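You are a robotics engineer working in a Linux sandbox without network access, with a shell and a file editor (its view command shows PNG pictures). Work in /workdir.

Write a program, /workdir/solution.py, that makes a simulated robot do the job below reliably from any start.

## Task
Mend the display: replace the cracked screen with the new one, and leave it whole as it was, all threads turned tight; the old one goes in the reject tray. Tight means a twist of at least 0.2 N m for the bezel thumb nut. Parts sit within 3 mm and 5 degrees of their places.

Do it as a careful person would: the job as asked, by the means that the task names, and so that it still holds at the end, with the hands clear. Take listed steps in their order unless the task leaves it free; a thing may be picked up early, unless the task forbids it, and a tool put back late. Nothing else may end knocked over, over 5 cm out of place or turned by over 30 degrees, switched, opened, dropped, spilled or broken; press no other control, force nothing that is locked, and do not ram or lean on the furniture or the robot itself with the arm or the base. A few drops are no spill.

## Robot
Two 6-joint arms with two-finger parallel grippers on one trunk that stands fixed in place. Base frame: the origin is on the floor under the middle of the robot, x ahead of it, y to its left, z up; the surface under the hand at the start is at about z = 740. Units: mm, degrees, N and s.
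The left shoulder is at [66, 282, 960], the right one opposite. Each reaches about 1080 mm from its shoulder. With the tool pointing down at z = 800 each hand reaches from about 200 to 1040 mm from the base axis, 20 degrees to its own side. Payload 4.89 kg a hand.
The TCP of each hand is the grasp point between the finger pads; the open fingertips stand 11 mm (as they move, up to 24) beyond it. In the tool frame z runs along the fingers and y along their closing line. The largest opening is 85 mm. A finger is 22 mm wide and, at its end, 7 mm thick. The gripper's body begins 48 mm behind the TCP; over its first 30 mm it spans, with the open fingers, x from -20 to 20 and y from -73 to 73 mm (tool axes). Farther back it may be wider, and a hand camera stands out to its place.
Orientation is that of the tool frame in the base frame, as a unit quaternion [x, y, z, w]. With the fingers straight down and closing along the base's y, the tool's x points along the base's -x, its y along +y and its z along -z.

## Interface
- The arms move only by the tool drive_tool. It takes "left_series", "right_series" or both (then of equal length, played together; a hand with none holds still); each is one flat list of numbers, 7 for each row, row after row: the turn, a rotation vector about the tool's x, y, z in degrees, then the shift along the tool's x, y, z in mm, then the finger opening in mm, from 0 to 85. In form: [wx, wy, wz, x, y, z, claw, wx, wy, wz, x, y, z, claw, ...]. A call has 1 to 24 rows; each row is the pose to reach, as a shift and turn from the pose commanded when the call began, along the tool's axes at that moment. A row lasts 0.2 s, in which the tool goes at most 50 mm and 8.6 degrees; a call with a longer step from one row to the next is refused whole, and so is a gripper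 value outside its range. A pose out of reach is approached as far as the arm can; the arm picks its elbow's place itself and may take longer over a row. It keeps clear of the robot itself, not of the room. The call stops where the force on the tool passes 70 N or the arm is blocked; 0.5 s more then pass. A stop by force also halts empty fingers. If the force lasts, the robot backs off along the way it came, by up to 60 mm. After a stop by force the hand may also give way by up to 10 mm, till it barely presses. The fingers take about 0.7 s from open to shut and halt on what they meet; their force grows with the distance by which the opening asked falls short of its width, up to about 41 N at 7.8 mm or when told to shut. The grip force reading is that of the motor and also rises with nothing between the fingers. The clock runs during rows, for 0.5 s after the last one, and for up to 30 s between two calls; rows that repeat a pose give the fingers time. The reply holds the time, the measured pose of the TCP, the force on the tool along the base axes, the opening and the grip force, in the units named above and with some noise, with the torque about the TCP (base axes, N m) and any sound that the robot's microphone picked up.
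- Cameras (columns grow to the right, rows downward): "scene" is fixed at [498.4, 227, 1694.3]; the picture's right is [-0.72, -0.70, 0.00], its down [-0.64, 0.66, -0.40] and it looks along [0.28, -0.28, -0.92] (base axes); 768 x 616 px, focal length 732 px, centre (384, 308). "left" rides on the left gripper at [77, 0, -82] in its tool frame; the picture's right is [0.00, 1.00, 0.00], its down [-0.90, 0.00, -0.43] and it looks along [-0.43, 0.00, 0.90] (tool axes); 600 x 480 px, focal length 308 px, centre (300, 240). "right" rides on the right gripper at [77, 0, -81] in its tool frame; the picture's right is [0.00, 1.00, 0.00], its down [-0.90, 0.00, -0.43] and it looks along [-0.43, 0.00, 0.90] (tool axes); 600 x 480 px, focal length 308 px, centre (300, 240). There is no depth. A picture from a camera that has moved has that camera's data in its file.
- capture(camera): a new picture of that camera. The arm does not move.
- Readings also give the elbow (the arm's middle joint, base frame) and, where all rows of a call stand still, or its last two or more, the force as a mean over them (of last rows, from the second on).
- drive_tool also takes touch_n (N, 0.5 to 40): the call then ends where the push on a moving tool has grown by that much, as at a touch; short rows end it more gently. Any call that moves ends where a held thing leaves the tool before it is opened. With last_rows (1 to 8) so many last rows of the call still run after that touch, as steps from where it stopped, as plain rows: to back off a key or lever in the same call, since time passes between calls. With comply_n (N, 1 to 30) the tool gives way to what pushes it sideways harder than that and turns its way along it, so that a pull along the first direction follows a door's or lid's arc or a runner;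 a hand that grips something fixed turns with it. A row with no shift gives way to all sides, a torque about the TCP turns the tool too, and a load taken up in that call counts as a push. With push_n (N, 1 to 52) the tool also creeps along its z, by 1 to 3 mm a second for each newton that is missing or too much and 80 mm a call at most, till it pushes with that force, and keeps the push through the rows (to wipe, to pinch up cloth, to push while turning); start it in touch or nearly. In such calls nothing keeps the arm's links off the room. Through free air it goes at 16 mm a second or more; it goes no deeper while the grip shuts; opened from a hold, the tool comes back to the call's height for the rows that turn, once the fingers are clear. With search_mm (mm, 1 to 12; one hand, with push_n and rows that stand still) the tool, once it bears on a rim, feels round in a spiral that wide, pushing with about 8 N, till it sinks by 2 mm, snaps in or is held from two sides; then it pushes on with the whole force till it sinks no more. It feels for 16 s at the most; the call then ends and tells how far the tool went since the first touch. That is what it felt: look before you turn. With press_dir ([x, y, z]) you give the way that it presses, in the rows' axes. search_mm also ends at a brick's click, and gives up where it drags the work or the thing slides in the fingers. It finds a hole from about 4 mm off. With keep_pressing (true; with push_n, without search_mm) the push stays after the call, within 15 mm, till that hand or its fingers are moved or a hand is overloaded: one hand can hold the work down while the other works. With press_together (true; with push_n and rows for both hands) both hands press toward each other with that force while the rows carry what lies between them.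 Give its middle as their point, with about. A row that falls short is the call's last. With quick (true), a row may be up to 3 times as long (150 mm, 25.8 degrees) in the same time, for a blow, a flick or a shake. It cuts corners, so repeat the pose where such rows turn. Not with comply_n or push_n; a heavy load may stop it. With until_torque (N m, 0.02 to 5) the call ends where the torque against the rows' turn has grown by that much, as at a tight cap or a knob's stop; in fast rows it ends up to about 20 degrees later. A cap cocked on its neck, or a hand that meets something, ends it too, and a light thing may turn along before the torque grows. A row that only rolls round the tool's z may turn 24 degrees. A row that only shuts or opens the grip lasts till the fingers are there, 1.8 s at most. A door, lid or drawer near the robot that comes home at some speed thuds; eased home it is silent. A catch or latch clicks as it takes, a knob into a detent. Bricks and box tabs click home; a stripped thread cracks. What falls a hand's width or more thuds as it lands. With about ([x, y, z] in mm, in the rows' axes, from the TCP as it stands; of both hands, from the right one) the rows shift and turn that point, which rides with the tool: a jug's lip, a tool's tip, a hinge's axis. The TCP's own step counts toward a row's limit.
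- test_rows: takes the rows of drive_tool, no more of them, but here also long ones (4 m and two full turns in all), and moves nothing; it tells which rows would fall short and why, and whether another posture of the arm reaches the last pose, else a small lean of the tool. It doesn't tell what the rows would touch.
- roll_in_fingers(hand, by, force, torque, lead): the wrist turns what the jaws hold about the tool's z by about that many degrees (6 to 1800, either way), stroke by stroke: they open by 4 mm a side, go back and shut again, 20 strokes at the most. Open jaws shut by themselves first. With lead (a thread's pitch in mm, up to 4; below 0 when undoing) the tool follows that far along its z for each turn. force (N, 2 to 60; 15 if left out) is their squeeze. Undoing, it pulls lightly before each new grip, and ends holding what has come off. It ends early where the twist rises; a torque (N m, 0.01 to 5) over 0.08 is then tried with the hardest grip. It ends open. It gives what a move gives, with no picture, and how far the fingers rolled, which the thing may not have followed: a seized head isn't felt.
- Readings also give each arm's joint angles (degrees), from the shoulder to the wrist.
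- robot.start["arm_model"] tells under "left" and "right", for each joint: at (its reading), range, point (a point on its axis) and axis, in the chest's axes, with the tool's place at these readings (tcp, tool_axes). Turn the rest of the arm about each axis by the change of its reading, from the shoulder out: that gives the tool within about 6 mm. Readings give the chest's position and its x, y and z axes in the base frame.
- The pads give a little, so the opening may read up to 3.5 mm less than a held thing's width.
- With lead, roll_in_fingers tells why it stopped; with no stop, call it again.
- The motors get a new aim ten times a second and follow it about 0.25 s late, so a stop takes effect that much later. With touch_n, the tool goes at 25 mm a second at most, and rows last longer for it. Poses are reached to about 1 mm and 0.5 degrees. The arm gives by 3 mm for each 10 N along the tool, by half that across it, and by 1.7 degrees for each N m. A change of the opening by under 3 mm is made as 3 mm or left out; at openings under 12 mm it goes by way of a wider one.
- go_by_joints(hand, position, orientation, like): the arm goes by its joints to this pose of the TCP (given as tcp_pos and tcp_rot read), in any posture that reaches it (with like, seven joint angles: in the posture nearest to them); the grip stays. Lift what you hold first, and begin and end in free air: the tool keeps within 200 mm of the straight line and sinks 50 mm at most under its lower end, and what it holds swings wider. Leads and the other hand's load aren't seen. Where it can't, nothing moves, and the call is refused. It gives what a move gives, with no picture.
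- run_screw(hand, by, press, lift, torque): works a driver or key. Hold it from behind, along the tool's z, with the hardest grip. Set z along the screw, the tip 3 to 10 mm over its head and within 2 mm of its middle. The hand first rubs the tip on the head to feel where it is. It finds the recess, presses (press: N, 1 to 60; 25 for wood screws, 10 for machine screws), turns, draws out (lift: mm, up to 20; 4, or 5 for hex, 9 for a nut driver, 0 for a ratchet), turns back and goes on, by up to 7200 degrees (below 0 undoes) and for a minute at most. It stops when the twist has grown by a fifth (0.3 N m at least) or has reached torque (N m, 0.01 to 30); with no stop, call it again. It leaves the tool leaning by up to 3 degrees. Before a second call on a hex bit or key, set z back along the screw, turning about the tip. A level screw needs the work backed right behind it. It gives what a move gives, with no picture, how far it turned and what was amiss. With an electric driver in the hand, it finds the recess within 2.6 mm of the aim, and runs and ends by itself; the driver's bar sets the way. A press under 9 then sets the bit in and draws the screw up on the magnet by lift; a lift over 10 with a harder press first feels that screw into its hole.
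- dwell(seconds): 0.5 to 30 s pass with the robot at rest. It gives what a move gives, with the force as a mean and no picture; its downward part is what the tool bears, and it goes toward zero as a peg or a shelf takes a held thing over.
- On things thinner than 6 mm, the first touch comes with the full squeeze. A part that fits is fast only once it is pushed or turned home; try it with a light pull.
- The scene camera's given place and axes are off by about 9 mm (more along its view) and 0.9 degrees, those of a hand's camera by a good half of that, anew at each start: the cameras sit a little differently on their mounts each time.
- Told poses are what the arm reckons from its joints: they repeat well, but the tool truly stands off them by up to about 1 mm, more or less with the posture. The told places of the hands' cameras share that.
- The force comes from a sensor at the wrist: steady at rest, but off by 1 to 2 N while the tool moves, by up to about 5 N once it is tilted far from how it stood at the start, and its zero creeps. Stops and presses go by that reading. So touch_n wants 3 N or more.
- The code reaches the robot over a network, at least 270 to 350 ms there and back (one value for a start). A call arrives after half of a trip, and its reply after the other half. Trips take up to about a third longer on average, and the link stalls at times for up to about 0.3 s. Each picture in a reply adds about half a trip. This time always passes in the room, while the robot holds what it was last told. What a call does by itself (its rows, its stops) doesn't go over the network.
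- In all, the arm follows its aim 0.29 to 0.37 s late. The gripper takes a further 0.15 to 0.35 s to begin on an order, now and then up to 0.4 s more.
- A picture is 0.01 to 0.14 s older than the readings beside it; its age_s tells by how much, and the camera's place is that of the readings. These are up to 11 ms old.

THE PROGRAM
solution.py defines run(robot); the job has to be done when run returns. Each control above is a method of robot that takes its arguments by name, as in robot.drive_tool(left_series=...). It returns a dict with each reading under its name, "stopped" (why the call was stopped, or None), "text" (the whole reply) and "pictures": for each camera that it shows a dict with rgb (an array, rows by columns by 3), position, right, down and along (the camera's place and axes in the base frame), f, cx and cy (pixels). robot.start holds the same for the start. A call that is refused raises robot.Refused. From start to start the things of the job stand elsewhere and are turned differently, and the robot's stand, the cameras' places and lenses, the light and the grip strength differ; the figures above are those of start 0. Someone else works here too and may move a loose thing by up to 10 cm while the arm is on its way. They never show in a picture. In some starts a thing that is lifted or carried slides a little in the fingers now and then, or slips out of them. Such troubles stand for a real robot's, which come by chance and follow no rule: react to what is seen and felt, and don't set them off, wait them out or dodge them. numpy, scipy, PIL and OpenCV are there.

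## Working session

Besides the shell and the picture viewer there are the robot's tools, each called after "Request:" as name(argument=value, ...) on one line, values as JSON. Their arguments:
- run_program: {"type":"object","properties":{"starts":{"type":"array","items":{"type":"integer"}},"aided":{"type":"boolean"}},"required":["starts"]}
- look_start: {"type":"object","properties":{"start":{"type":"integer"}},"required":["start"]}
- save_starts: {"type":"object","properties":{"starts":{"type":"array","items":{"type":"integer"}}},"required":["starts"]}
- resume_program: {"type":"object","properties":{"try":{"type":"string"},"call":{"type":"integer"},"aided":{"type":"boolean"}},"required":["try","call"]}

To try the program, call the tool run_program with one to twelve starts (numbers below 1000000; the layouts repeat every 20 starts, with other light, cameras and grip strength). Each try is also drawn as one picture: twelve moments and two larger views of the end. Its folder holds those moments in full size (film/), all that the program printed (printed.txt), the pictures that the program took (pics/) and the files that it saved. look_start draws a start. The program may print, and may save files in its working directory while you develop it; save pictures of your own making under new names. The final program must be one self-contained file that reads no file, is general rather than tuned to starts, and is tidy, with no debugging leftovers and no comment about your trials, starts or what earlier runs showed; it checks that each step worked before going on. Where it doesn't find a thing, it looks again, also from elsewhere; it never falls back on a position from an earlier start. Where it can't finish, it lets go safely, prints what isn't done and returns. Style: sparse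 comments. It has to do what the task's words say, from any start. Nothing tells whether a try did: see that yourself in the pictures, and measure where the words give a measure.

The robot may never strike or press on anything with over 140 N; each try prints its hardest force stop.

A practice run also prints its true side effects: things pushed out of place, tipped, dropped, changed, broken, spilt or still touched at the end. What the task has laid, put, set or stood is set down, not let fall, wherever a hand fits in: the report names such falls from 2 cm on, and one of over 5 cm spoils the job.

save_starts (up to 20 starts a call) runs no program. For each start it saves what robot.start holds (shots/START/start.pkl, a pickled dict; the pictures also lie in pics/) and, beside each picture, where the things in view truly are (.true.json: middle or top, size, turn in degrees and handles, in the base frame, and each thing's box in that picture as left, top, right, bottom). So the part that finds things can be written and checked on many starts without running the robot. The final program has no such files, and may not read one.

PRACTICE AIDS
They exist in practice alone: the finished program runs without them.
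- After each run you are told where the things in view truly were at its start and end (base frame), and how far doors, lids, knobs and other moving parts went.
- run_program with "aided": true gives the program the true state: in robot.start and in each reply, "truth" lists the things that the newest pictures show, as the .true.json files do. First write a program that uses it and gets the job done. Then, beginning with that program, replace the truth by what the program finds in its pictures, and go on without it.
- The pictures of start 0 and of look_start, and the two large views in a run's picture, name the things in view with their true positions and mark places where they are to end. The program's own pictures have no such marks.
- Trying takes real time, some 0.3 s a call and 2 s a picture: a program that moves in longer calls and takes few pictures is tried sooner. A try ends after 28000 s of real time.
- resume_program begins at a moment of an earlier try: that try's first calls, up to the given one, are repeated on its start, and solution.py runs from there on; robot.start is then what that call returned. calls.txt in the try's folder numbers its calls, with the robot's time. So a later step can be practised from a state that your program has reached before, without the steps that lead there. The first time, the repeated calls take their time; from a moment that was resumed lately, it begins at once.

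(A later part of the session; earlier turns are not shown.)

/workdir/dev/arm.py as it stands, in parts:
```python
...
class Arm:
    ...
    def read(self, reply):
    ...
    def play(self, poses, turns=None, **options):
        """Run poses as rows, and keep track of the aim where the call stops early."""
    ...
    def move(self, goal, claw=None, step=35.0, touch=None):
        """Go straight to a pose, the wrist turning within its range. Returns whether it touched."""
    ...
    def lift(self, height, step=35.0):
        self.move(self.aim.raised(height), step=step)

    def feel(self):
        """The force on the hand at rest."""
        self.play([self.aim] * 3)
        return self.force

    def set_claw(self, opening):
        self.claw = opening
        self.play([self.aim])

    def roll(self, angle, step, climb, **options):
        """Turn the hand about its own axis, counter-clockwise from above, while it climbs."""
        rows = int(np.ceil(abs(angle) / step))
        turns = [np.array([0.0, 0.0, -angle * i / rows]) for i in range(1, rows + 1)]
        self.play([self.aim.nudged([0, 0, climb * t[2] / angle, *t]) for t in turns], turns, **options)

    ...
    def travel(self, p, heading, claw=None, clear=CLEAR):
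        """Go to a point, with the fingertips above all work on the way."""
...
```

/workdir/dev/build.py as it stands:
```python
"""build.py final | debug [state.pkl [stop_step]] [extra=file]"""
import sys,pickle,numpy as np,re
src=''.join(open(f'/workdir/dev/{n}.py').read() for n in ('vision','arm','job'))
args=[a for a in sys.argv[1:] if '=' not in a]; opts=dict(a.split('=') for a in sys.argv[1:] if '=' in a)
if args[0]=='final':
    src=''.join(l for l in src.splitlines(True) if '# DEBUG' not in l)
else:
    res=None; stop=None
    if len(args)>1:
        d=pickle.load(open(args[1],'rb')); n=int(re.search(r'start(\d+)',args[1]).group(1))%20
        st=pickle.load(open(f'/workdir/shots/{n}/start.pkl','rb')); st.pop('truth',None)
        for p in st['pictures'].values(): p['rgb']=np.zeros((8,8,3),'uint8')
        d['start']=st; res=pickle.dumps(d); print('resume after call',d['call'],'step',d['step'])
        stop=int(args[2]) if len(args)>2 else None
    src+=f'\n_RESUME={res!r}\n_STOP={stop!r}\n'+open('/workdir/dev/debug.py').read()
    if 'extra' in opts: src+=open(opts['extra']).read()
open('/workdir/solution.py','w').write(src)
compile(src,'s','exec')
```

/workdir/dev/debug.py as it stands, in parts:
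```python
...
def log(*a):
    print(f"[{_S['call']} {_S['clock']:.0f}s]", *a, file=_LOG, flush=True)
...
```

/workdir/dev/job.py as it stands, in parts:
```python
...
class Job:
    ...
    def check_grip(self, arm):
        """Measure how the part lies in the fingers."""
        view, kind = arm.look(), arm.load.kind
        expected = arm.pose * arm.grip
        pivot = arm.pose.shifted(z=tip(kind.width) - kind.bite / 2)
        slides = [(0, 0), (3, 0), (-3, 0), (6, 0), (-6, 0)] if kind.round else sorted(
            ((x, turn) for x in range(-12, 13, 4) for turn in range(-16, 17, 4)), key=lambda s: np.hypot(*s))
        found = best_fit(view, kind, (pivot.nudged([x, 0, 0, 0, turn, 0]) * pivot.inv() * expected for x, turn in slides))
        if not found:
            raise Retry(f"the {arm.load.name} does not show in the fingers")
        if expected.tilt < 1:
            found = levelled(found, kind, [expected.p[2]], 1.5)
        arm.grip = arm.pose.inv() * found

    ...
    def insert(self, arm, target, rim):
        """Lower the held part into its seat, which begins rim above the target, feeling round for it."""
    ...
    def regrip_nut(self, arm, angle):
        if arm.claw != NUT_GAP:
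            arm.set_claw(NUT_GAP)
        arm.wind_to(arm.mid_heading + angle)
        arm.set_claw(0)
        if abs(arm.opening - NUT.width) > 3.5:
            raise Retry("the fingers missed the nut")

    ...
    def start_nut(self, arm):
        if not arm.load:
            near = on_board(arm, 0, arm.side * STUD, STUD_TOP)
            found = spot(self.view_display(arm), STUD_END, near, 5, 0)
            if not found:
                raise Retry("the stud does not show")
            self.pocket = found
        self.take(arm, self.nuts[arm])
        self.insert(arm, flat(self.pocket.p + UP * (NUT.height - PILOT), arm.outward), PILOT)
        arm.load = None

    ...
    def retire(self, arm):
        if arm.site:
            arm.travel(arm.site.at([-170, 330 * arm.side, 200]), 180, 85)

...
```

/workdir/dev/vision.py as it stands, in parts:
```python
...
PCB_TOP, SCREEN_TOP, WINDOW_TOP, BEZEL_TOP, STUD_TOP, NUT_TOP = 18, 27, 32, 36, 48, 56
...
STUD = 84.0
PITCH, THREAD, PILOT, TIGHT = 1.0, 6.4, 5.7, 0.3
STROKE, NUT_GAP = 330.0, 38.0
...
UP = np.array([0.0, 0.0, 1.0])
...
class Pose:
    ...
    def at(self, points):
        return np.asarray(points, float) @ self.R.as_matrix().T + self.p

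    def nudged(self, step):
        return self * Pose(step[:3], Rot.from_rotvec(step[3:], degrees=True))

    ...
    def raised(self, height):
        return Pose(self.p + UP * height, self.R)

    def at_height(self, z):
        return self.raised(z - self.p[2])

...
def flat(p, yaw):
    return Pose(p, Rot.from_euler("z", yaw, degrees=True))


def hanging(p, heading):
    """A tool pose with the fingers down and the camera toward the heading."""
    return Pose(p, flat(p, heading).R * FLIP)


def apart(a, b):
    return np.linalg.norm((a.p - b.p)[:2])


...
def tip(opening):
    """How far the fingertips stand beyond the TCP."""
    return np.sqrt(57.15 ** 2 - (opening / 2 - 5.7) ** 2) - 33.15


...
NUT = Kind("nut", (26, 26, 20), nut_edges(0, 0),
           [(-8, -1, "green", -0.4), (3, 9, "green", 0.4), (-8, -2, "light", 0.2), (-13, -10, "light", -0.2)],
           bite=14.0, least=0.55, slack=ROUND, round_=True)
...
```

View /tmp/m.png

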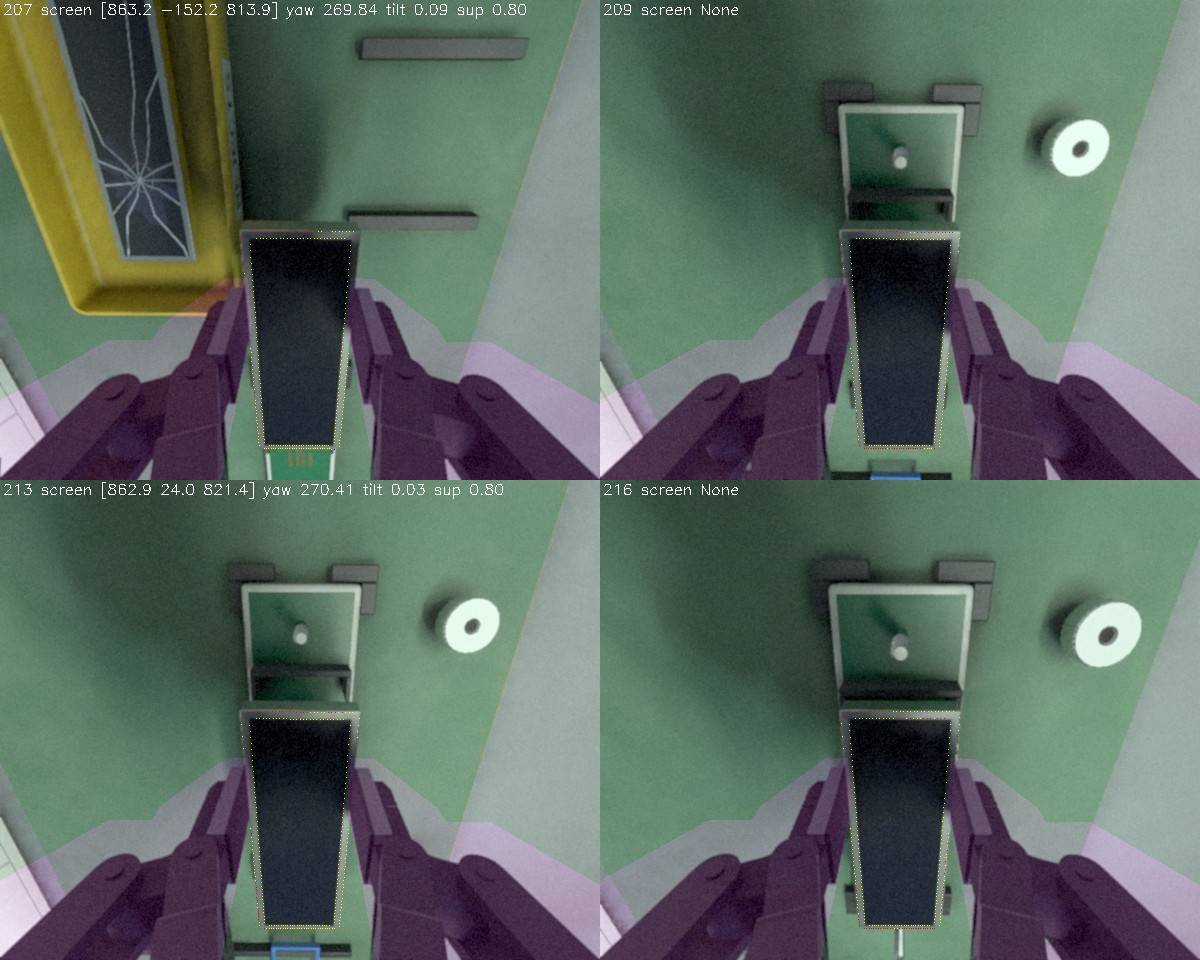

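```bash
cd /workdir; grep -n "STEP" runs/010_start1/log.txt | tail -5; awk '/STEP left tighten/{f=1} f' runs/010_start1/log.txt | sed 's/  */ /g' | cut -c1-230 | grep -v "^\[[0-9]* [0-9]*s\] [lr] 1 claw" | head -90
```

```text
321:[253 600s] STEP left <lambda>
356:[278 673s] STEP left start_nut
408:[317 734s] STEP left tighten
444:[351 834s] STEP right start_nut
496:[390 900s] STEP right tighten
[317 734s] STEP left tighten
[317 734s] STATE 13
[319 738s] l 11 claw 38.0 tcp [812.3 60.1 820.2] err [0.44 0.23 0.1 ] h 328.7 tilt 0.2 F [-0.4 0.1 -0.4] M [-0.01 -0.02 0.03] open 38.4 
[321 744s] l 14 {'until_torque': 0.15} claw 0 tcp [812.3 59.7 819.4] err [ 0.44 -0.17 0.22] h -1.4 tilt 0.1 F [ 0.1 -0.3 0.8] M [0. 0. 0.04] open 26.0 
[323 749s] l 15 claw 38.0 tcp [812.2 59.8 818.6] err [ 0.34 -0.07 -0.58] h 328.8 tilt 0.1 F [-0.5 -0.2 -0.1] M [ 0.02 -0.07 0.03] open 38.4 
[325 754s] l 14 {'until_torque': 0.15} claw 0 tcp [812.4 59.5 817.9] err [ 0.54 -0.37 -0.37] h -1.2 tilt 0.0 F [ 0.6 -0.6 -0.2] M [0.05 0.1 0.03] open 26.0 
[327 760s] l 15 claw 38.0 tcp [812.1 60. 818.3] err [0.24 0.13 0.03] h 328.7 tilt 0.0 F [ 0.3 -0.2 -0.2] M [0.03 0.06 0.01] open 38.4 
[329 765s] l 14 {'until_torque': 0.15} claw 0 tcp [812.1 60. 817.6] err [0.24 0.13 0.25] h -1.5 tilt 0.0 F [0.5 0.3 0.7] M [-0.04 0.02 0.04] open 26.0 
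[331 771s] l 15 claw 38.0 tcp [812.2 59.9 817.3] err [ 0.34 0.03 -0.05] h 329.0 tilt 0.1 F [ 0.1 0.2 -0.4] M [-0.04 0.04 0. ] open 38.4 
[333 776s] l 14 {'until_torque': 0.15} claw 0 tcp [811.8 59.7 816.4] err [-0.06 -0.17 -0.03] h -1.1 tilt 0.1 F [ 0.1 -0.3 0.2] M [0.01 0.03 0.04] open 26.0 
[335 782s] l 15 claw 38.0 tcp [811.7 59.6 815.8] err [-0.16 -0.27 -0.63] h 328.6 tilt 0.0 F [-0.3 0.1 0.2] M [-0.02 -0.02 0.02] open 38.4 
[337 787s] l 14 {'until_torque': 0.15} claw 0 tcp [811.9 59.9 815.3] err [ 0.04 0.03 -0.22] h -1.5 tilt 0.2 F [ 0.1 0.1 -0.3] M [-0.04 0.06 0.05] open 26.0 
[339 793s] l 15 claw 38.0 tcp [812.2 60.1 815.3] err [ 0.34 0.23 -0.22] h 328.7 tilt 0.3 F [-0.2 0. -0.4] M [-0.01 0. 0.01] open 38.4 
[341 798s] l 14 {'until_torque': 0.15} claw 0 tcp [812.7 59.5 814.7] err [ 0.84 -0.37 0.1 ] h -1.4 tilt 0.1 F [ 0.3 -0.2 -0.1] M [-0.03 0.02 -0.01] open 25.6 
[343 804s] l 15 claw 38.0 tcp [812.4 59.8 814.8] err [ 0.54 -0.07 0.2 ] h 328.7 tilt 0.2 F [ 0.3 0.3 -0.5] M [-0.05 0.07 0.01] open 38.4 
[345 811s] l 24 {'until_torque': 0.3} claw 0 tcp [812.5 59.8 814.6] err [ 0.64 -0.07 0.08] h 246.0 tilt 0.0 F [ 0.7 -0.6 0. ] M [0.08 0.1 0.02] open 26.0 
[346 817s] l 24 {'until_torque': 0.3} claw 0 tcp [812.5 59.7 814.3] err [ 0.64 -0.17 -0.22] h 163.5 tilt 0.1 F [ 0.2 0.2 -0.2] M [-0.02 0.03 0.02] open 26.0 
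[347 822s] l 24 {'until_torque': 0.3} claw 0 tcp [812.3 59.7 814.1] err [ 0.44 -0.17 -0.42] h 81.3 tilt 0.1 F [ 0.4 0.8 -0.2] M [-0.12 0.07 0.05] open 26.0 
[348 826s] l 24 {'until_torque': 0.3} claw 0 tcp [812.5 59.4 813.3] err [ 0.64 -0.47 -1.22] h 49.2 tilt 0.1 F [-0.6 -0.1 0.4] M [-0.03 0.07 -0.02] open 25.2 stopped in row 11 (left hand): the torque grew by the amount asked; the c
[350 829s] l 3 claw 38.0 tcp [812.4 59.4 835.6] err [ 0.54 -0.47 -0.92] h 49.2 tilt 0.3 F [-0.59 -0.07 -0.03] M [ 0.02 -0.05 0.01] open 38.0 
[351 834s] l 19 claw 85 tcp [642.2 304.6 948.1] err [-0.5 -0.71 -1.38] h 180.0 tilt 0.5 F [-0.02 -0.36 0.21] M [0.1 0.06 0.01] open 85.2 
[351 834s] STEP right start_nut
[351 834s] STATE 14
[352 837s] r 14 claw 85 tcp [812. -33. 835.9] err [-1.14 0.15 0.12] h 270.2 tilt 0.2 F [ 0.48 0.32 -0.21] M [ 0.03 0.04 -0.02] open 84.8 
[353 837s] spot stud #1 [811.9 -109.1 797.8] yaw 89.92 tilt 0.00 sup 1.00 
[354 840s] r 5 claw 85 tcp [733.1 -64.3 835.7] err [-0.32 -0.36 -0.08] h 270.1 tilt 0.2 F [ 0.19 -0.12 -0.33] M [-0.04 0.06 -0.01] open 84.8 
[355 840s] spot nut #1 [733.3 -110.6 770.0] yaw 269.84 tilt 0.11 sup 0.88 TRUE [733.0, -110.0, 760.0] yaw -28.0 tilt 0 z [750.0, 770.0] 
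[356 842s] r 4 claw 40 tcp [ 732.8 -110.1 835.8] err [-0.46 0.54 0.02] h 270.2 tilt 0.3 F [0.17 0.28 0.01] M [-0.13 0.01 -0.01] open 40.4 
[357 844s] r 3 claw 40 tcp [ 732.9 -110.2 801.6] err [-0.36 0.44 0.1 ] h 270.2 tilt 0.3 F [ 0.62 0.53 -0.04] M [-0.1 0.03 -0.01] open 40.4 
[358 847s] r 8 {'touch_n': 5} claw 40 tcp [ 733.2 -110.9 779.7] err [-0.06 -0.26 0.2 ] h 270.2 tilt 0.2 F [ 0. -0.1 0.5] M [0.01 0. 0. ] open 40.4 
[359 848s] r 3 claw 40 tcp [ 733.2 -110.8 779.8] err [-0.06 -0.16 0.3 ] h 270.2 tilt 0.2 F [-0.1 -0.18 0.38] M [ 0.02 -0.03 0.01] open 40.4 
[361 852s] r 6 claw 0 tcp [ 733.1 -110.7 787.2] err [-0.16 -0.06 -0.3 ] h 270.2 tilt 0.2 F [-0.03 0.79 -0.41] M [-0.17 -0.02 -0.01] open 26.0 
[362 853s] r 3 claw 0 tcp [ 733.1 -110.7 787.1] err [-0.16 -0.06 -0.4 ] h 270.2 tilt 0.2 F [-0.01 0.8 -0.46] M [-0.12 0. -0.01] open 26.0 
[363 855s] r 4 claw 0 tcp [ 732.9 -110.9 813.3] err [-0.36 -0.26 -0.32] h 270.2 tilt 0.2 F [ 0.42 -0.27 -0.17] M [ 0.02 0.1 -0.01] open 26.0 
[364 857s] r 7 claw 0 tcp [ 811.9 -109.5 835.3] err [ 0.03 -0.24 -0.32] h 270.2 tilt 0.2 F [ 0.47 0.3 -0.48] M [-0.04 0.02 -0.01] open 26.0 
[365 857s] spot nut #5 [812.2 -107.7 825.5] yaw 270.14 tilt 0.16 sup 0.71 TRUE [812.0, -109.0, 816.0] yaw -28.0 tilt 0 z [806.0, 826.0] 
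[365 857s] grip [-1.75 -0.28 9.83] [-0. 0. -0.]
[366 860s] r 2 {'touch_n': 4} claw 0 tcp [ 811.4 -110.9 832. ] err [-0.2 -0.02 0.38] h 270.1 tilt 0.2 F [ 0.1 -0.1 -0.2] M [0.01 0.02 0. ] open 26.0 
[367 862s] r 3 claw 0 tcp [ 811.3 -110.9 831.9] err [-0.3 -0.02 0.28] h 270.1 tilt 0.2 F [ 0.3 -0.17 -0.02] M [0.01 0.06 0. ] open 26.0 
[368 862s] spot nut #5 [811.7 -109.1 822.1] yaw 270.14 tilt 0.16 sup 0.60 TRUE [811.0, -110.0, 812.0] yaw -28.0 tilt 0 z [802.0, 822.0] 
[368 862s] grip [-1.74 -0.35 9.83] [-0. 0. -0.]
[369 864s] r 3 claw 0 tcp [ 811.4 -110.8 829.8] err [-0.12 0.07 -0.32] h 270.1 tilt 0.2 F [ 0.17 -0.08 -0.26] M [0.02 0.01 0.01] open 26.0 
[370 867s] r 11 {'touch_n': 3.5} claw 0 tcp [ 811.5 -110.5 826.5] err [-0.02 0.37 0. ] h 270.1 tilt 0.2 F [ 0.7 -0.5 -0.2] M [ 0.05 0.08 -0.01] open 26.0 stopped in row 7 (right hand): the force on the tool changed by as much as w
[370 867s] lowered: above by 4.58
[371 868s] r 3 claw 0 tcp [ 811.9 -111.3 829.9] err [ 0.38 -0.43 0.4 ] h 270.2 tilt 0.2 F [ 0.55 -0.08 -0.85] M [ 0.04 0.08 -0.02] open 26.0 
[372 870s] r 3 claw 0 tcp [ 811.9 -111.3 829.9] err [ 0.38 -0.43 0.4 ] h 270.2 tilt 0.2 F [ 0.6 -0.17 -0.96] M [ 0.05 0.07 -0.02] open 26.0 
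[373 870s] spot nut #5 [812.2 -109.6 820.1] yaw 270.15 tilt 0.16 sup 0.67 TRUE [812.0, -110.0, 810.0] yaw -28.0 tilt 0 z [800.0, 820.0] 
[373 870s] grip [-1.69 -0.31 9.83] [-0. 0. -0.]
[374 872s] r 3 claw 0 tcp [ 811.9 -111.3 829.9] err [-0.27 -0.48 -0.22] h 270.2 tilt 0.2 F [ 0.62 -0.18 -0.99] M [ 0.03 0.05 -0.02] open 26.0 
[375 875s] r 11 {'touch_n': 3.5} claw 0 tcp [ 812.1 -110.6 826.7] err [-0.07 0.22 0. ] h 270.2 tilt 0.2 F [ 0.5 0.7 -0.2] M [-0.01 0.05 -0.02] open 26.0 stopped in row 6 (right hand): the force on the tool changed by as much as wa
[375 875s] lowered: above by 4.78
[376 876s] r 3 claw 0 tcp [ 812.3 -110.7 829.7] err [0.13 0.12 0. ] h 270.2 tilt 0.2 F [ 0.92 0.29 -0.75] M [-0.07 0.16 -0.01] open 26.0 
[377 878s] r 3 claw 0 tcp [ 812.3 -110.7 829.8] err [0.13 0.12 0.1 ] h 270.2 tilt 0.2 F [ 1.02 0.3 -0.92] M [-0.05 0.14 -0.01] open 26.0 
[378 878s] spot nut #5 [812.6 -109.0 820.0] yaw 270.14 tilt 0.16 sup 0.71 TRUE [812.0, -110.0, 810.0] yaw -28.0 tilt 0 z [800.0, 820.0] 
[378 878s] grip [-1.69 -0.3 9.83] [-0. 0. -0.]
[379 880s] r 3 claw 0 tcp [ 810.8 -110.9 830.6] err [-0.18 -0.08 0.48] h 270.2 tilt 0.2 F [ 0.48 0.14 -0.63] M [0. 0.09 0. ] open 26.0 
[380 882s] r 11 {'touch_n': 3.5} claw 0 tcp [ 811.5 -110.5 826.6] err [0.52 0.32 0. ] h 270.1 tilt 0.2 F [ 0.7 0.1 -0.8] M [ 0.12 -0.03 -0.01] open 26.0 stopped in row 6 (right hand): the force on the tool changed by as much as wa
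[380 882s] lowered: above by 4.68
[381 884s] r 3 claw 0 tcp [ 810.5 -110.9 829.7] err [-0.48 -0.08 0.1 ] h 270.1 tilt 0.2 F [ 0.64 -0.16 -1.01] M [0.02 0.12 0. ] open 26.0 
[382 885s] r 3 claw 0 tcp [ 810.5 -110.9 829.7] err [-0.48 -0.08 0.1 ] h 270.1 tilt 0.2 F [ 0.73 -0.13 -1.04] M [0. 0.1 0. ] open 26.0 
[383 885s] spot nut #5 [810.8 -109.1 819.9] yaw 270.14 tilt 0.18 sup 0.71 TRUE [811.0, -110.0, 810.0] yaw -28.0 tilt 0 z [800.0, 820.0] 
[383 885s] grip [-1.78 -0.29 9.83] [-0. 0. -0.]
[384 888s] r 3 claw 0 tcp [ 811.9 -111.6 830.9] err [ 0.31 -0.09 0.78] h 270.2 tilt 0.2 F [ 0.48 -0.18 -0.73] M [ 0.01 0.1 -0.01] open 26.0 
[385 890s] r 11 {'touch_n': 3.5} claw 0 tcp [ 811.9 -111.2 827. ] err [0.31 0.31 0. ] h 270.2 tilt 0.2 F [0.1 1.3 0.7] M [-0.07 0.03 0. ] open 26.0 stopped in row 6 (right hand): the force on the tool changed by as much as was ask
[385 890s] lowered: above by 5.08
[386 892s] r 3 claw 0 tcp [ 811. -111.3 829.9] err [-0.59 0.21 -0.1 ] h 270.2 tilt 0.2 F [ 0.33 -0.19 -0.55] M [-0.02 0.04 -0.01] open 26.0 
[387 894s] r 3 claw 0 tcp [ 811.1 -111.3 829.9] err [-0.49 0.21 -0.1 ] h 270.2 tilt 0.2 F [ 0.37 -0.23 -0.62] M [ 0. 0.04 -0.01] open 26.0 
[388 894s] spot nut #5 [811.4 -109.5 820.1] yaw 270.14 tilt 0.18 sup 0.71 TRUE [811.0, -111.0, 810.0] yaw -28.0 tilt 0 z [800.0, 821.0] 
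[388 894s] grip [-1.73 -0.33 9.83] [-0. 0. -0.]
[389 896s] r 3 claw 0 tcp [ 811.7 -110. 830.1] err [ 0.15 0.26 -0.02] h 270.2 tilt 0.2 F [ 0.13 0.04 -0.2 ] M [-0.04 0.02 0. ] open 26.0 
[390 900s] r 11 {'touch_n': 3.5} claw 0 tcp [ 812. -110.2 821.4] err [0.45 0.06 0. ] h 270.1 tilt 0.3 F [0.6 0.3 0.7] M [-0.05 0.01 -0.01] open 26.0 stopped in row 11 (right hand): the force on the tool changed by as much as was a
[390 900s] lowered: above by -0.52
[390 900s] STEP right tighten
[390 900s] STATE 15
[392 903s] r 4 claw 38.0 tcp [ 811.4 -110.3 821.2] err [-0.15 -0.04 -0.2 ] h 357.9 tilt 0.2 F [-0.5 -0.1 0.3] M [ 0. -0.07 0. ] open 38.4 
[394 908s] r 14 {'until_torque': 0.15} claw 0 tcp [ 811.6 -110.2 820.4] err [ 0.05 0.06 -0.08] h 27.8 tilt 0.0 F [-0.5 0.3 0.2] M [-0.01 -0.03 0.02] open 26.0 
[396 914s] r 15 claw 38.0 tcp [ 811.6 -110.2 820. ] err [ 0.05 0.06 -0.48] h 357.9 tilt 0.1 F [ 0.2 0.4 -0.3] M [-0.07 0.02 0.01] open 38.4 
[398 919s] r 14 {'until_torque': 0.15} claw 0 tcp [ 811.6 -110.2 819.2] err [ 0.05 0.06 -0.37] h 27.9 tilt 0.2 F [-0.3 0.4 0.3] M [-0.04 0. 0.01] open 25.6 
[400 925s] r 15 claw 38.0 tcp [ 811.6 -110. 819. ] err [ 0.05 0.26 -0.57] h 357.7 tilt 0.3 F [ 0.6 -0.2 0.8] M [0.03 0.07 0. ] open 38.4 
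[402 930s] r 14 {'until_torque': 0.15} claw 0 tcp [ 811.8 -110.1 818.6] err [ 0.25 0.16 -0.05] h 27.8 tilt 0.1 F [-0.3 0.2 0.5] M [-0.03 -0.04 0.02] open 26.0 
[404 936s] r 15 claw 38.0 tcp [ 811.9 -110.1 818.4] err [ 0.35 0.16 -0.25] h 357.8 tilt 0.1 F [ 0.7 -0.3 0. ] M [0.02 0.09 0.01] open 38.4 
[406 941s] r 14 {'until_torque': 0.15} claw 0 tcp [ 812. -110. 817.8] err [0.45 0.26 0.07] h 27.8 tilt 0.1 F [ 0. -0.3 0.2] M [ 0. -0.02 0.02] open 26.0 
[408 946s] r 15 claw 38.0 tcp [ 811.5 -110.2 817. ] err [-0.05 0.06 -0.73] h 357.9 tilt 0.3 F [ 0.1 0. -0.2] M [-0.01 0. 0. ] open 37.6 
[410 952s] r 14 {'until_torque': 0.15} claw 0 tcp [ 811.5 -110.2 816.5] err [-0.05 0.06 -0.32] h 27.7 tilt 0.1 F [-0.2 0.1 0.8] M [0.02 0.02 0. ] open 25.6 
[412 958s] r 15 claw 38.0 tcp [ 811.5 -110.3 816.7] err [-0.05 -0.04 -0.12] h 357.8 tilt 0.1 F [ 0.7 -0.3 0.2] M [0.03 0.09 0.01] open 38.4 
[414 963s] r 14 {'until_torque': 0.15} claw 0 tcp [ 811.6 -110.1 815.7] err [ 0.05 0.16 -0.2 ] h 27.9 tilt 0.0 F [0. 0. 0.2] M [0. 0.03 0.03] open 26.0 
[416 969s] r 15 claw 38.0 tcp [ 811.8 -110.4 815.8] err [ 0.25 -0.14 -0.1 ] h 357.8 tilt 0.2 F [ 0. 0.1 -0.1] M [-0.03 0.01 0. ] open 38.4 
[418 977s] r 24 {'until_torque': 0.3} claw 0 tcp [ 811.8 -109.8 815.7] err [0.25 0.46 0.03] h 275.4 tilt 0.2 F [ 0.6 -0.1 0.4] M [0. 0.07 0.11] open 25.6 
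[419 981s] r 24 {'until_torque': 0.3} claw 0 tcp [ 812. -109.9 815.7] err [0.45 0.36 0.03] h 250.6 tilt 0.0 F [ 0.6 -0.1 -0.2] M [-0.1 0. -0.08] open 25.2 stopped in row 8 (right hand): the torque grew by the amount asked; the com
[421 984s] r 3 claw 38.0 tcp [ 812.1 -110. 838.3] err [0.55 0.26 0.63] h 251.1 tilt 0.0 F [ 0.29 0.3 -0.15] M [-0.03 0.09 0. ] open 38.0 
```

```bash
cd /workdir; cat > dev/x_tight.py <<'EOF'

def _height(s, arm):
    nut = hanging(arm.site.at([0, STUD * arm.side, NUT_TOP + tip(0)]), arm.outward)
    if arm.claw == 0 and arm.opening > 5: arm.set_claw(NUT_GAP)
    arm.move(arm.aim.at_height(nut.p[2] + 12))
    arm.move(nut.raised(12), 0)
    arm.move(nut.raised(-5), step=2, touch=4)
    arm.lift(-1)
    h = arm.pose.p[2] - nut.p[2]
    log('HEIGHT', arm.name, round(h, 2), arm.force)
    arm.lift(12)
    return h
def _onto(s, arm, h):
    arm.travel(arm.site.at([0, STUD * arm.side, NUT_TOP + tip(26) + 10]), arm.outward, NUT_GAP)
    arm.move(arm.aim.raised(-10 - NUT.bite + h), step=3, touch=5)
def _spin(s, arm, total):
    while total > 1:
        a = min(total, STROKE); s.regrip_nut(arm, STROKE / 2)
        arm.roll(-a, 23.6, -a / 360, until_torque=0.15); total -= a
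        if arm.stopped: log('SPIN STOP', total); break
def _creep(s, arm, limit, step, n=40):
    s.regrip_nut(arm, STROKE / 2); arm.feel(); h0 = arm.heading
    for i in range(n):
        goal = arm.aim.nudged([0, 0, 0, 0, 0, step]); arm.play([goal] * 3)
        log('CREEP', arm.name, round(h0 - arm.heading, 1), arm.moment[2], arm.force[2], arm.opening)
        if arm.moment[2] > limit: break
    arm.set_claw(NUT_GAP); arm.feel(); log('OPEN', arm.moment)
def _exp(robot):
    s = Job(robot); L, R = s.left, s.right
    _spin(s, L, 5 * 330); h = _height(s, L); _onto(s, L, h); _spin(s, L, (h - 0.25) * 360); hl = _height(s, L)
    s.retire(L)
    s.start_nut(R)
    _spin(s, R, 5 * 330); h = _height(s, R); _onto(s, R, h); _spin(s, R, (h - 0.25) * 360); h = _height(s, R)
    _onto(s, R, h); _creep(s, R, 0.12, 8); _height(s, R); s.retire(R)
    _onto(s, L, hl); _creep(s, L, 0.35, 8); _height(s, L); s.retire(L)
    _onto(s, R, 0); _creep(s, R, 0.35, 3); _height(s, R); s.retire(R)
    _onto(s, L, 0); _creep(s, L, 0.35, 3); _height(s, L); s.retire(L)
    _onto(s, R, 0); _creep(s, R, 2.0, 6, 30); _height(s, R); s.retire(R)
_run = _exp
EOF
python - <<'EOF'
import re
s=open('/workdir/dev/job.py').read()
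s=s.replace('''        self.insert(arm, flat(self.pocket.p + UP * (NUT.height - PILOT), arm.outward), PILOT)''','''        self.insert(arm, flat(self.pocket.p + UP * (NUT.height - PILOT), arm.outward), PILOT)''')
s=s.replace('''        if expected.tilt < 1:
            found = levelled''','''        if kind.round and apart(found, expected) < 2.2:
            return
        if expected.tilt < 1:
            found = levelled''')
open('/workdir/dev/job.py','w').write(s)
EOF
python dev/build.py debug runs/010_start0/state_13.pkl extra=dev/x_tight.py; grep -n "^\s*31[0-9]\|^\s*3[2-4][0-9]" runs/010_start0/calls.txt | head -3; head -3 runs/010_start0/calls.txt; tail -2 runs/010_start0/calls.txt; tail -2 runs/010_start0/log.txt | cut -c1-100
```

```text
resume after call 343 step 13
310:310 736.7 s drive_tool
311:311 739.3 s drive_tool
312:312 741.0 s drive_tool
1 6.6 s drive_tool
2 7.0 s capture
3 13.0 s drive_tool
427 1005.9 s drive_tool
428 1009.5 s drive_tool
[427 1006s]     r 3  claw 38.0 tcp [762.   -9.7 841.9] err [-0.09  0.52 -0.1 ] h 97.5 tilt 0.2 F [0.
[428 1010s]     r 13  claw 85 tcp [ 595.3 -256.7  949.4] err [ 1.92 -1.1  -0.18] h 180.5 tilt 0.1 F 
```

Request:
resume_program(try="010_start0", call=343, aided=true)

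```text
start 0: the program ran to its end; ended at 1346 s after 249 calls; force stops 0; side effects: none; picture: runs/011_start0/film.png
truly, at the start (base frame, mm): new screen middle [703.0, -185.0, 763.0], turned -90.0 degrees; display window middle [763.0, 75.0, 779.0], turned -90.0 degrees; display bezel middle [763.0, 75.0, 777.0], turned -90.0 degrees; bezel thumb nut middle [763.0, 159.0, 796.0], turned -90.0 degrees; bezel thumb nut middle [763.0, -9.0, 796.0], turned -90.0 degrees; cracked screen middle [763.0, 75.0, 772.0], turned -90.0 degrees; reject tray top [843.0, -185.0, 754.0], turned -90.0 degrees; reject tray middle [843.0, -185.0, 763.0], turned -90.0 degrees; display housing middle [763.0, 75.0, 774.0], turned -90.0 degrees; display work board middle [803.0, 75.0, 766.0], turned -90.0 degrees
truly, at the end (base frame, mm): new screen middle [763.0, 75.0, 772.0], turned -91.0 degrees; display window middle [763.0, 75.0, 779.0], turned -91.0 degrees; display bezel middle [763.0, 75.0, 777.0], turned -91.0 degrees; bezel thumb nut middle [764.0, 159.0, 795.0], turned 99.0 degrees; bezel thumb nut middle [762.0, -9.0, 795.0], turned -126.0 degrees; cracked screen middle [843.0, -185.0, 758.0], turned -90.0 degrees; reject tray top [843.0, -185.0, 754.0], turned -90.0 degrees; reject tray middle [843.0, -185.0, 763.0], turned -90.0 degrees; display housing middle [763.0, 75.0, 774.0], turned -91.0 degrees; display work board middle [803.0, 75.0, 766.0], turned -90.0 degrees
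sim 1345.9 real 2048 calls 592
```

```bash
cd /workdir; grep -E "HEIGHT|CREEP|OPEN|SPIN|TEXT|lowered|RETRY|grip" runs/011_start0/log.txt | cut -c1-160 | awk '{ if ($3=="CREEP") {printf "(%s %s M%s F%s o%s) ", $4=="left"?"L":"R", $5, $6, $7, $8} else {print ""; print} }'
```

```text
[368 861s] HEIGHT left 1.4 [0.27 0.81 2.15]

[384 900s] HEIGHT left 0.1 [-0.1   1.09  2.59]

[400 932s]   grip [-0.2   0.    9.53] [0. 0. 0.]

[403 936s]   grip [-0.2   0.    9.53] [0. 0. 0.]

[405 942s]   lowered: above by -1.01

[431 1014s] HEIGHT right 1.6 [0.33 0.21 2.64]

[446 1048s] HEIGHT right -0.1 [0.35 0.24 2.63]
(R 7.9 M0.08 F0.19 o25.7) (R 15.9 M0.07 F0.46 o25.7) (R 23.9 M0.07 F0.53 o25.7) (R 32.1 M0.08 F0.39 o25.7) (R 39.7 M0.07 F0.19 o25.7) (R 48.0 M0.1 F0.56 o25.2) (R 55.8 M0.1 F0.32 o25.2) (R 63.9 M0.13 F0.36 o25.2) 
[462 1077s] OPEN [-0.01  0.05  0.03]

[466 1086s] HEIGHT right -0.2 [0.22 0.16 2.91]
(L 7.9 M0.06 F0.36 o25.7) (L 15.9 M0.05 F-0.01 o25.7) (L 23.9 M0.05 F0.09 o25.7) (L 32.0 M0.05 F0.02 o25.7) (L 39.7 M0.06 F0.12 o25.7) (L 48.0 M0.05 F0.1 o25.7) (L 55.6 M0.05 F0.5 o25.7) (L 64.1 M0.07 F0.11 o25.7) (L 71.8 M0.06 F0.06 o25.7) (L 79.9 M0.07 F0.03 o25.7) (L 87.6 M0.07 F-0.09 o25.7) (L 95.6 M0.07 F0.37 o25.7) (L 104.0 M0.11 F-0.1 o25.7) (L 111.7 M0.09 F0.04 o25.7) (L 119.6 M0.13 F0.27 o25.7) (L 127.6 M0.13 F0.08 o25.7) (L 135.8 M0.19 F0.02 o25.7) (L 143.4 M0.17 F0.11 o25.7) (L 151.6 M0.25 F-0.05 o25.7) (L 159.5 M0.3 F-0.18 o25.9) (L 167.5 M0.19 F0.13 o25.9) (L 175.9 M0.12 F-0.09 o25.2) (L 183.4 M0.3 F0.32 o25.2) (L 191.2 M0.36 F0.18 o25.2) 
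[499 1150s] OPEN [-0.21  0.12  0.  ]

[503 1159s] HEIGHT left -0.1 [0.27 1.45 2.8 ]
(R 2.9 M0.11 F0.89 o25.7) (R 5.9 M0.16 F0.52 o25.2) (R 8.7 M0.19 F0.58 o25.2) (R 11.6 M0.22 F0.7 o25.2) (R 14.9 M0.24 F0.6 o25.2) (R 17.7 M0.25 F0.73 o25.2) (R 20.8 M0.26 F0.42 o25.2) (R 23.7 M0.31 F0.38 o25.2) (R 26.6 M0.35 F0.41 o25.2) (R 29.6 M0.3 F0.38 o25.2) (R 32.8 M0.33 F0.0 o25.2) (R 35.7 M0.37 F0.24 o25.2) 
[524 1201s] OPEN [-0.04 -0.01  0.02]

[528 1210s] HEIGHT right -0.3 [-0.09  0.    2.79]
(L 2.6 M0.19 F0.08 o25.7) (L 5.5 M0.18 F0.36 o25.2) (L 8.4 M0.27 F-0.24 o25.2) (L 11.4 M0.28 F-0.01 o25.2) (L 14.2 M0.38 F0.22 o25.2) 
[542 1242s] OPEN [-0.19  0.06  0.01]

[547 1257s] HEIGHT left -0.2 [-0.12  1.74  2.04]
(R 5.6 M0.31 F0.72 o25.2) (R 11.4 M0.42 F0.3 o25.2) (R 17.2 M0.41 F0.37 o25.7) (R 23.3 M0.34 F0.41 o25.7) (R 29.6 M0.3 F0.34 o25.9) (R 35.7 M0.23 F0.36 o25.9) (R 41.9 M0.14 F0.43 o25.7) (R 47.5 M0.3 F0.8 o25.2) (R 53.3 M0.55 F0.54 o25.7) (R 59.5 M0.38 F0.3 o25.7) (R 65.5 M0.33 F0.35 o25.9) (R 72.0 M0.15 F0.68 o25.7) (R 77.8 M0.12 F0.16 o25.7) (R 83.6 M0.32 F0.17 o25.2) (R 89.2 M0.4 F0.21 o25.7) (R 95.5 M0.3 F0.2 o25.9) (R 101.7 M0.27 F0.32 o25.9) (R 107.9 M0.11 F0.36 o25.7) (R 113.7 M0.27 F-0.11 o25.2) (R 119.4 M0.45 F0.39 o25.7) (R 125.4 M0.37 F0.16 o25.7) (R 131.8 M0.28 F0.09 o25.9) (R 138.0 M0.15 F0.14 o25.7) (R 143.7 M0.21 F0.31 o25.2) (R 149.3 M0.38 F0.54 o25.2) (R 155.6 M0.39 F0.46 o25.7) (R 161.6 M0.3 F0.27 o25.9) (R 167.5 M0.21 F0.38 o25.7) (R 173.9 M0.16 F0.31 o25.2) (R 179.4 M0.36 F0.29 o25.2) 
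[586 1330s] OPEN [-0.05 -0.02  0.02]

[590 1340s] HEIGHT right -0.1 [0.04 0.06 2.77]
```

```bash
cd /workdir; for s in 0 1 2 3 9; do echo "== $s"; grep -E "RETRY|LOST|STEP|lowered" runs/010_start$s/log.txt | sed 's/  */ /g; s/lowered: above by/v/; s/STEP/\nSTEP/' | cut -c1-90 | sed -E 's/^\[([0-9]+) [0-9]+s\]/[\1]/' | tr '\n' ' ' | sed 's/STEP/\n/g' | grep -E " v |RETRY|LOST" | cut -c1-260; done
```

```text
== 0
 right park_nut [82] v 0.28 [86]  
 left park_nut [128] v -0.42 [130]  
 left <lambda> [149] v 0.33 [151]  
 left <lambda> [169] v 0.4 [173]  
 right reject [190] v 0.1 [192]  
 right <lambda> [213] v 13.35 [218] v 12.79 [223] v 0.19 [229]  
 left <lambda> [249] v 0.1 [254] RETRY the window does not lie in its seat [274] v -0.2 [279]  
 left <lambda> [299] v 0.5 [304]  
 left start_nut [323] v 4.98 [328] v 4.28 [333] v 4.88 [338] v 4.98 [343] v -1.52 [343]  
 right start_nut [401] v 5.49 [406] v 5.59 [411] v 4.79 [416] v 5.79 [421] v -0.61 [421]  
== 1
 right park_nut [82] v 0.18 [86]  
 left park_nut [128] v -0.52 [130]  
 left <lambda> [148] v 1.93 [150]  
 left <lambda> [168] v 0.0 [172]  
 right reject [193] v 0.82 [195]  
 right <lambda> [216] v -0.0 [222]  
 left <lambda> [243] v 4.01 [248] v 0.61 [253]  
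 left <lambda> [273] v 0.96 [278]  
 left start_nut [297] v 4.68 [302] v 4.88 [307] v 4.88 [312] v 4.78 [317] v -1.52 [317]  
 right start_nut [370] v 4.58 [375] v 4.78 [380] v 4.68 [385] v 5.08 [390] v -0.52 [390]  
== 2
 right park_nut [82] v 0.48 [86]  
 left park_nut [128] v 0.28 [130]  
 left <lambda> [148] v 0.43 [150]  
 left <lambda> [168] v 0.0 [172]  
 right reject [189] v 1.0 [191]  
 right <lambda> [212] v 0.74 [218]  
 left <lambda> [239] v 0.6 [244]  
 left <lambda> [264] v 0.84 [269]  
 left start_nut [288] v 5.79 [293] v 3.59 [298] v 5.89 [303] v 5.99 [308] v -0.81 [308]  
 right start_nut [366] v 6.18 [371] v -0.02 [371]  
== 3
 right park_nut [82] v 1.08 [86]  
 left park_nut [128] v -0.12 [130]  
 left <lambda> [148] v 0.3 [150]  
 left <lambda> [168] v 0.4 [172]  
 right reject [190] v 0.7 [192]  
 right <lambda> [215] v 0.1 [221]  
 left <lambda> [242] v 3.8 [247] v 3.1 [252] v -0.4 [257]  
 left <lambda> [277] v -0.2 [282]  
 left start_nut [284] RETRY the stud does not show [293] RETRY the fingers missed the left nut [318] v 4.1 [323] v 4.7 [328] v 5.0 [333] v 5.1 [338] v -1.3 [338]  
 right start_nut [396] v 0.18 [396]  
== 9
 right park_nut [82] v -0.12 [86]  
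 left park_nut [128] v 1.18 [130]  
 left <lambda> [148] v 0.39 [150]  
 left <lambda> [168] v -0.1 [172]  
 right reject [192] v -0.2 [194]  
 right <lambda> [215] v 13.0 [220] v 12.9 [225] v 12.6 [230] v 12.4 [235] v 13.2 [240] v 13.1 [245] v -0.2 [251]  
 left <lambda> [271] v 0.1 [276]  
 left <lambda> [296] v 0.61 [301]  
 left start_nut [320] v -0.11 [320]  
 right start_nut [378] v -0.92 [378]  
```

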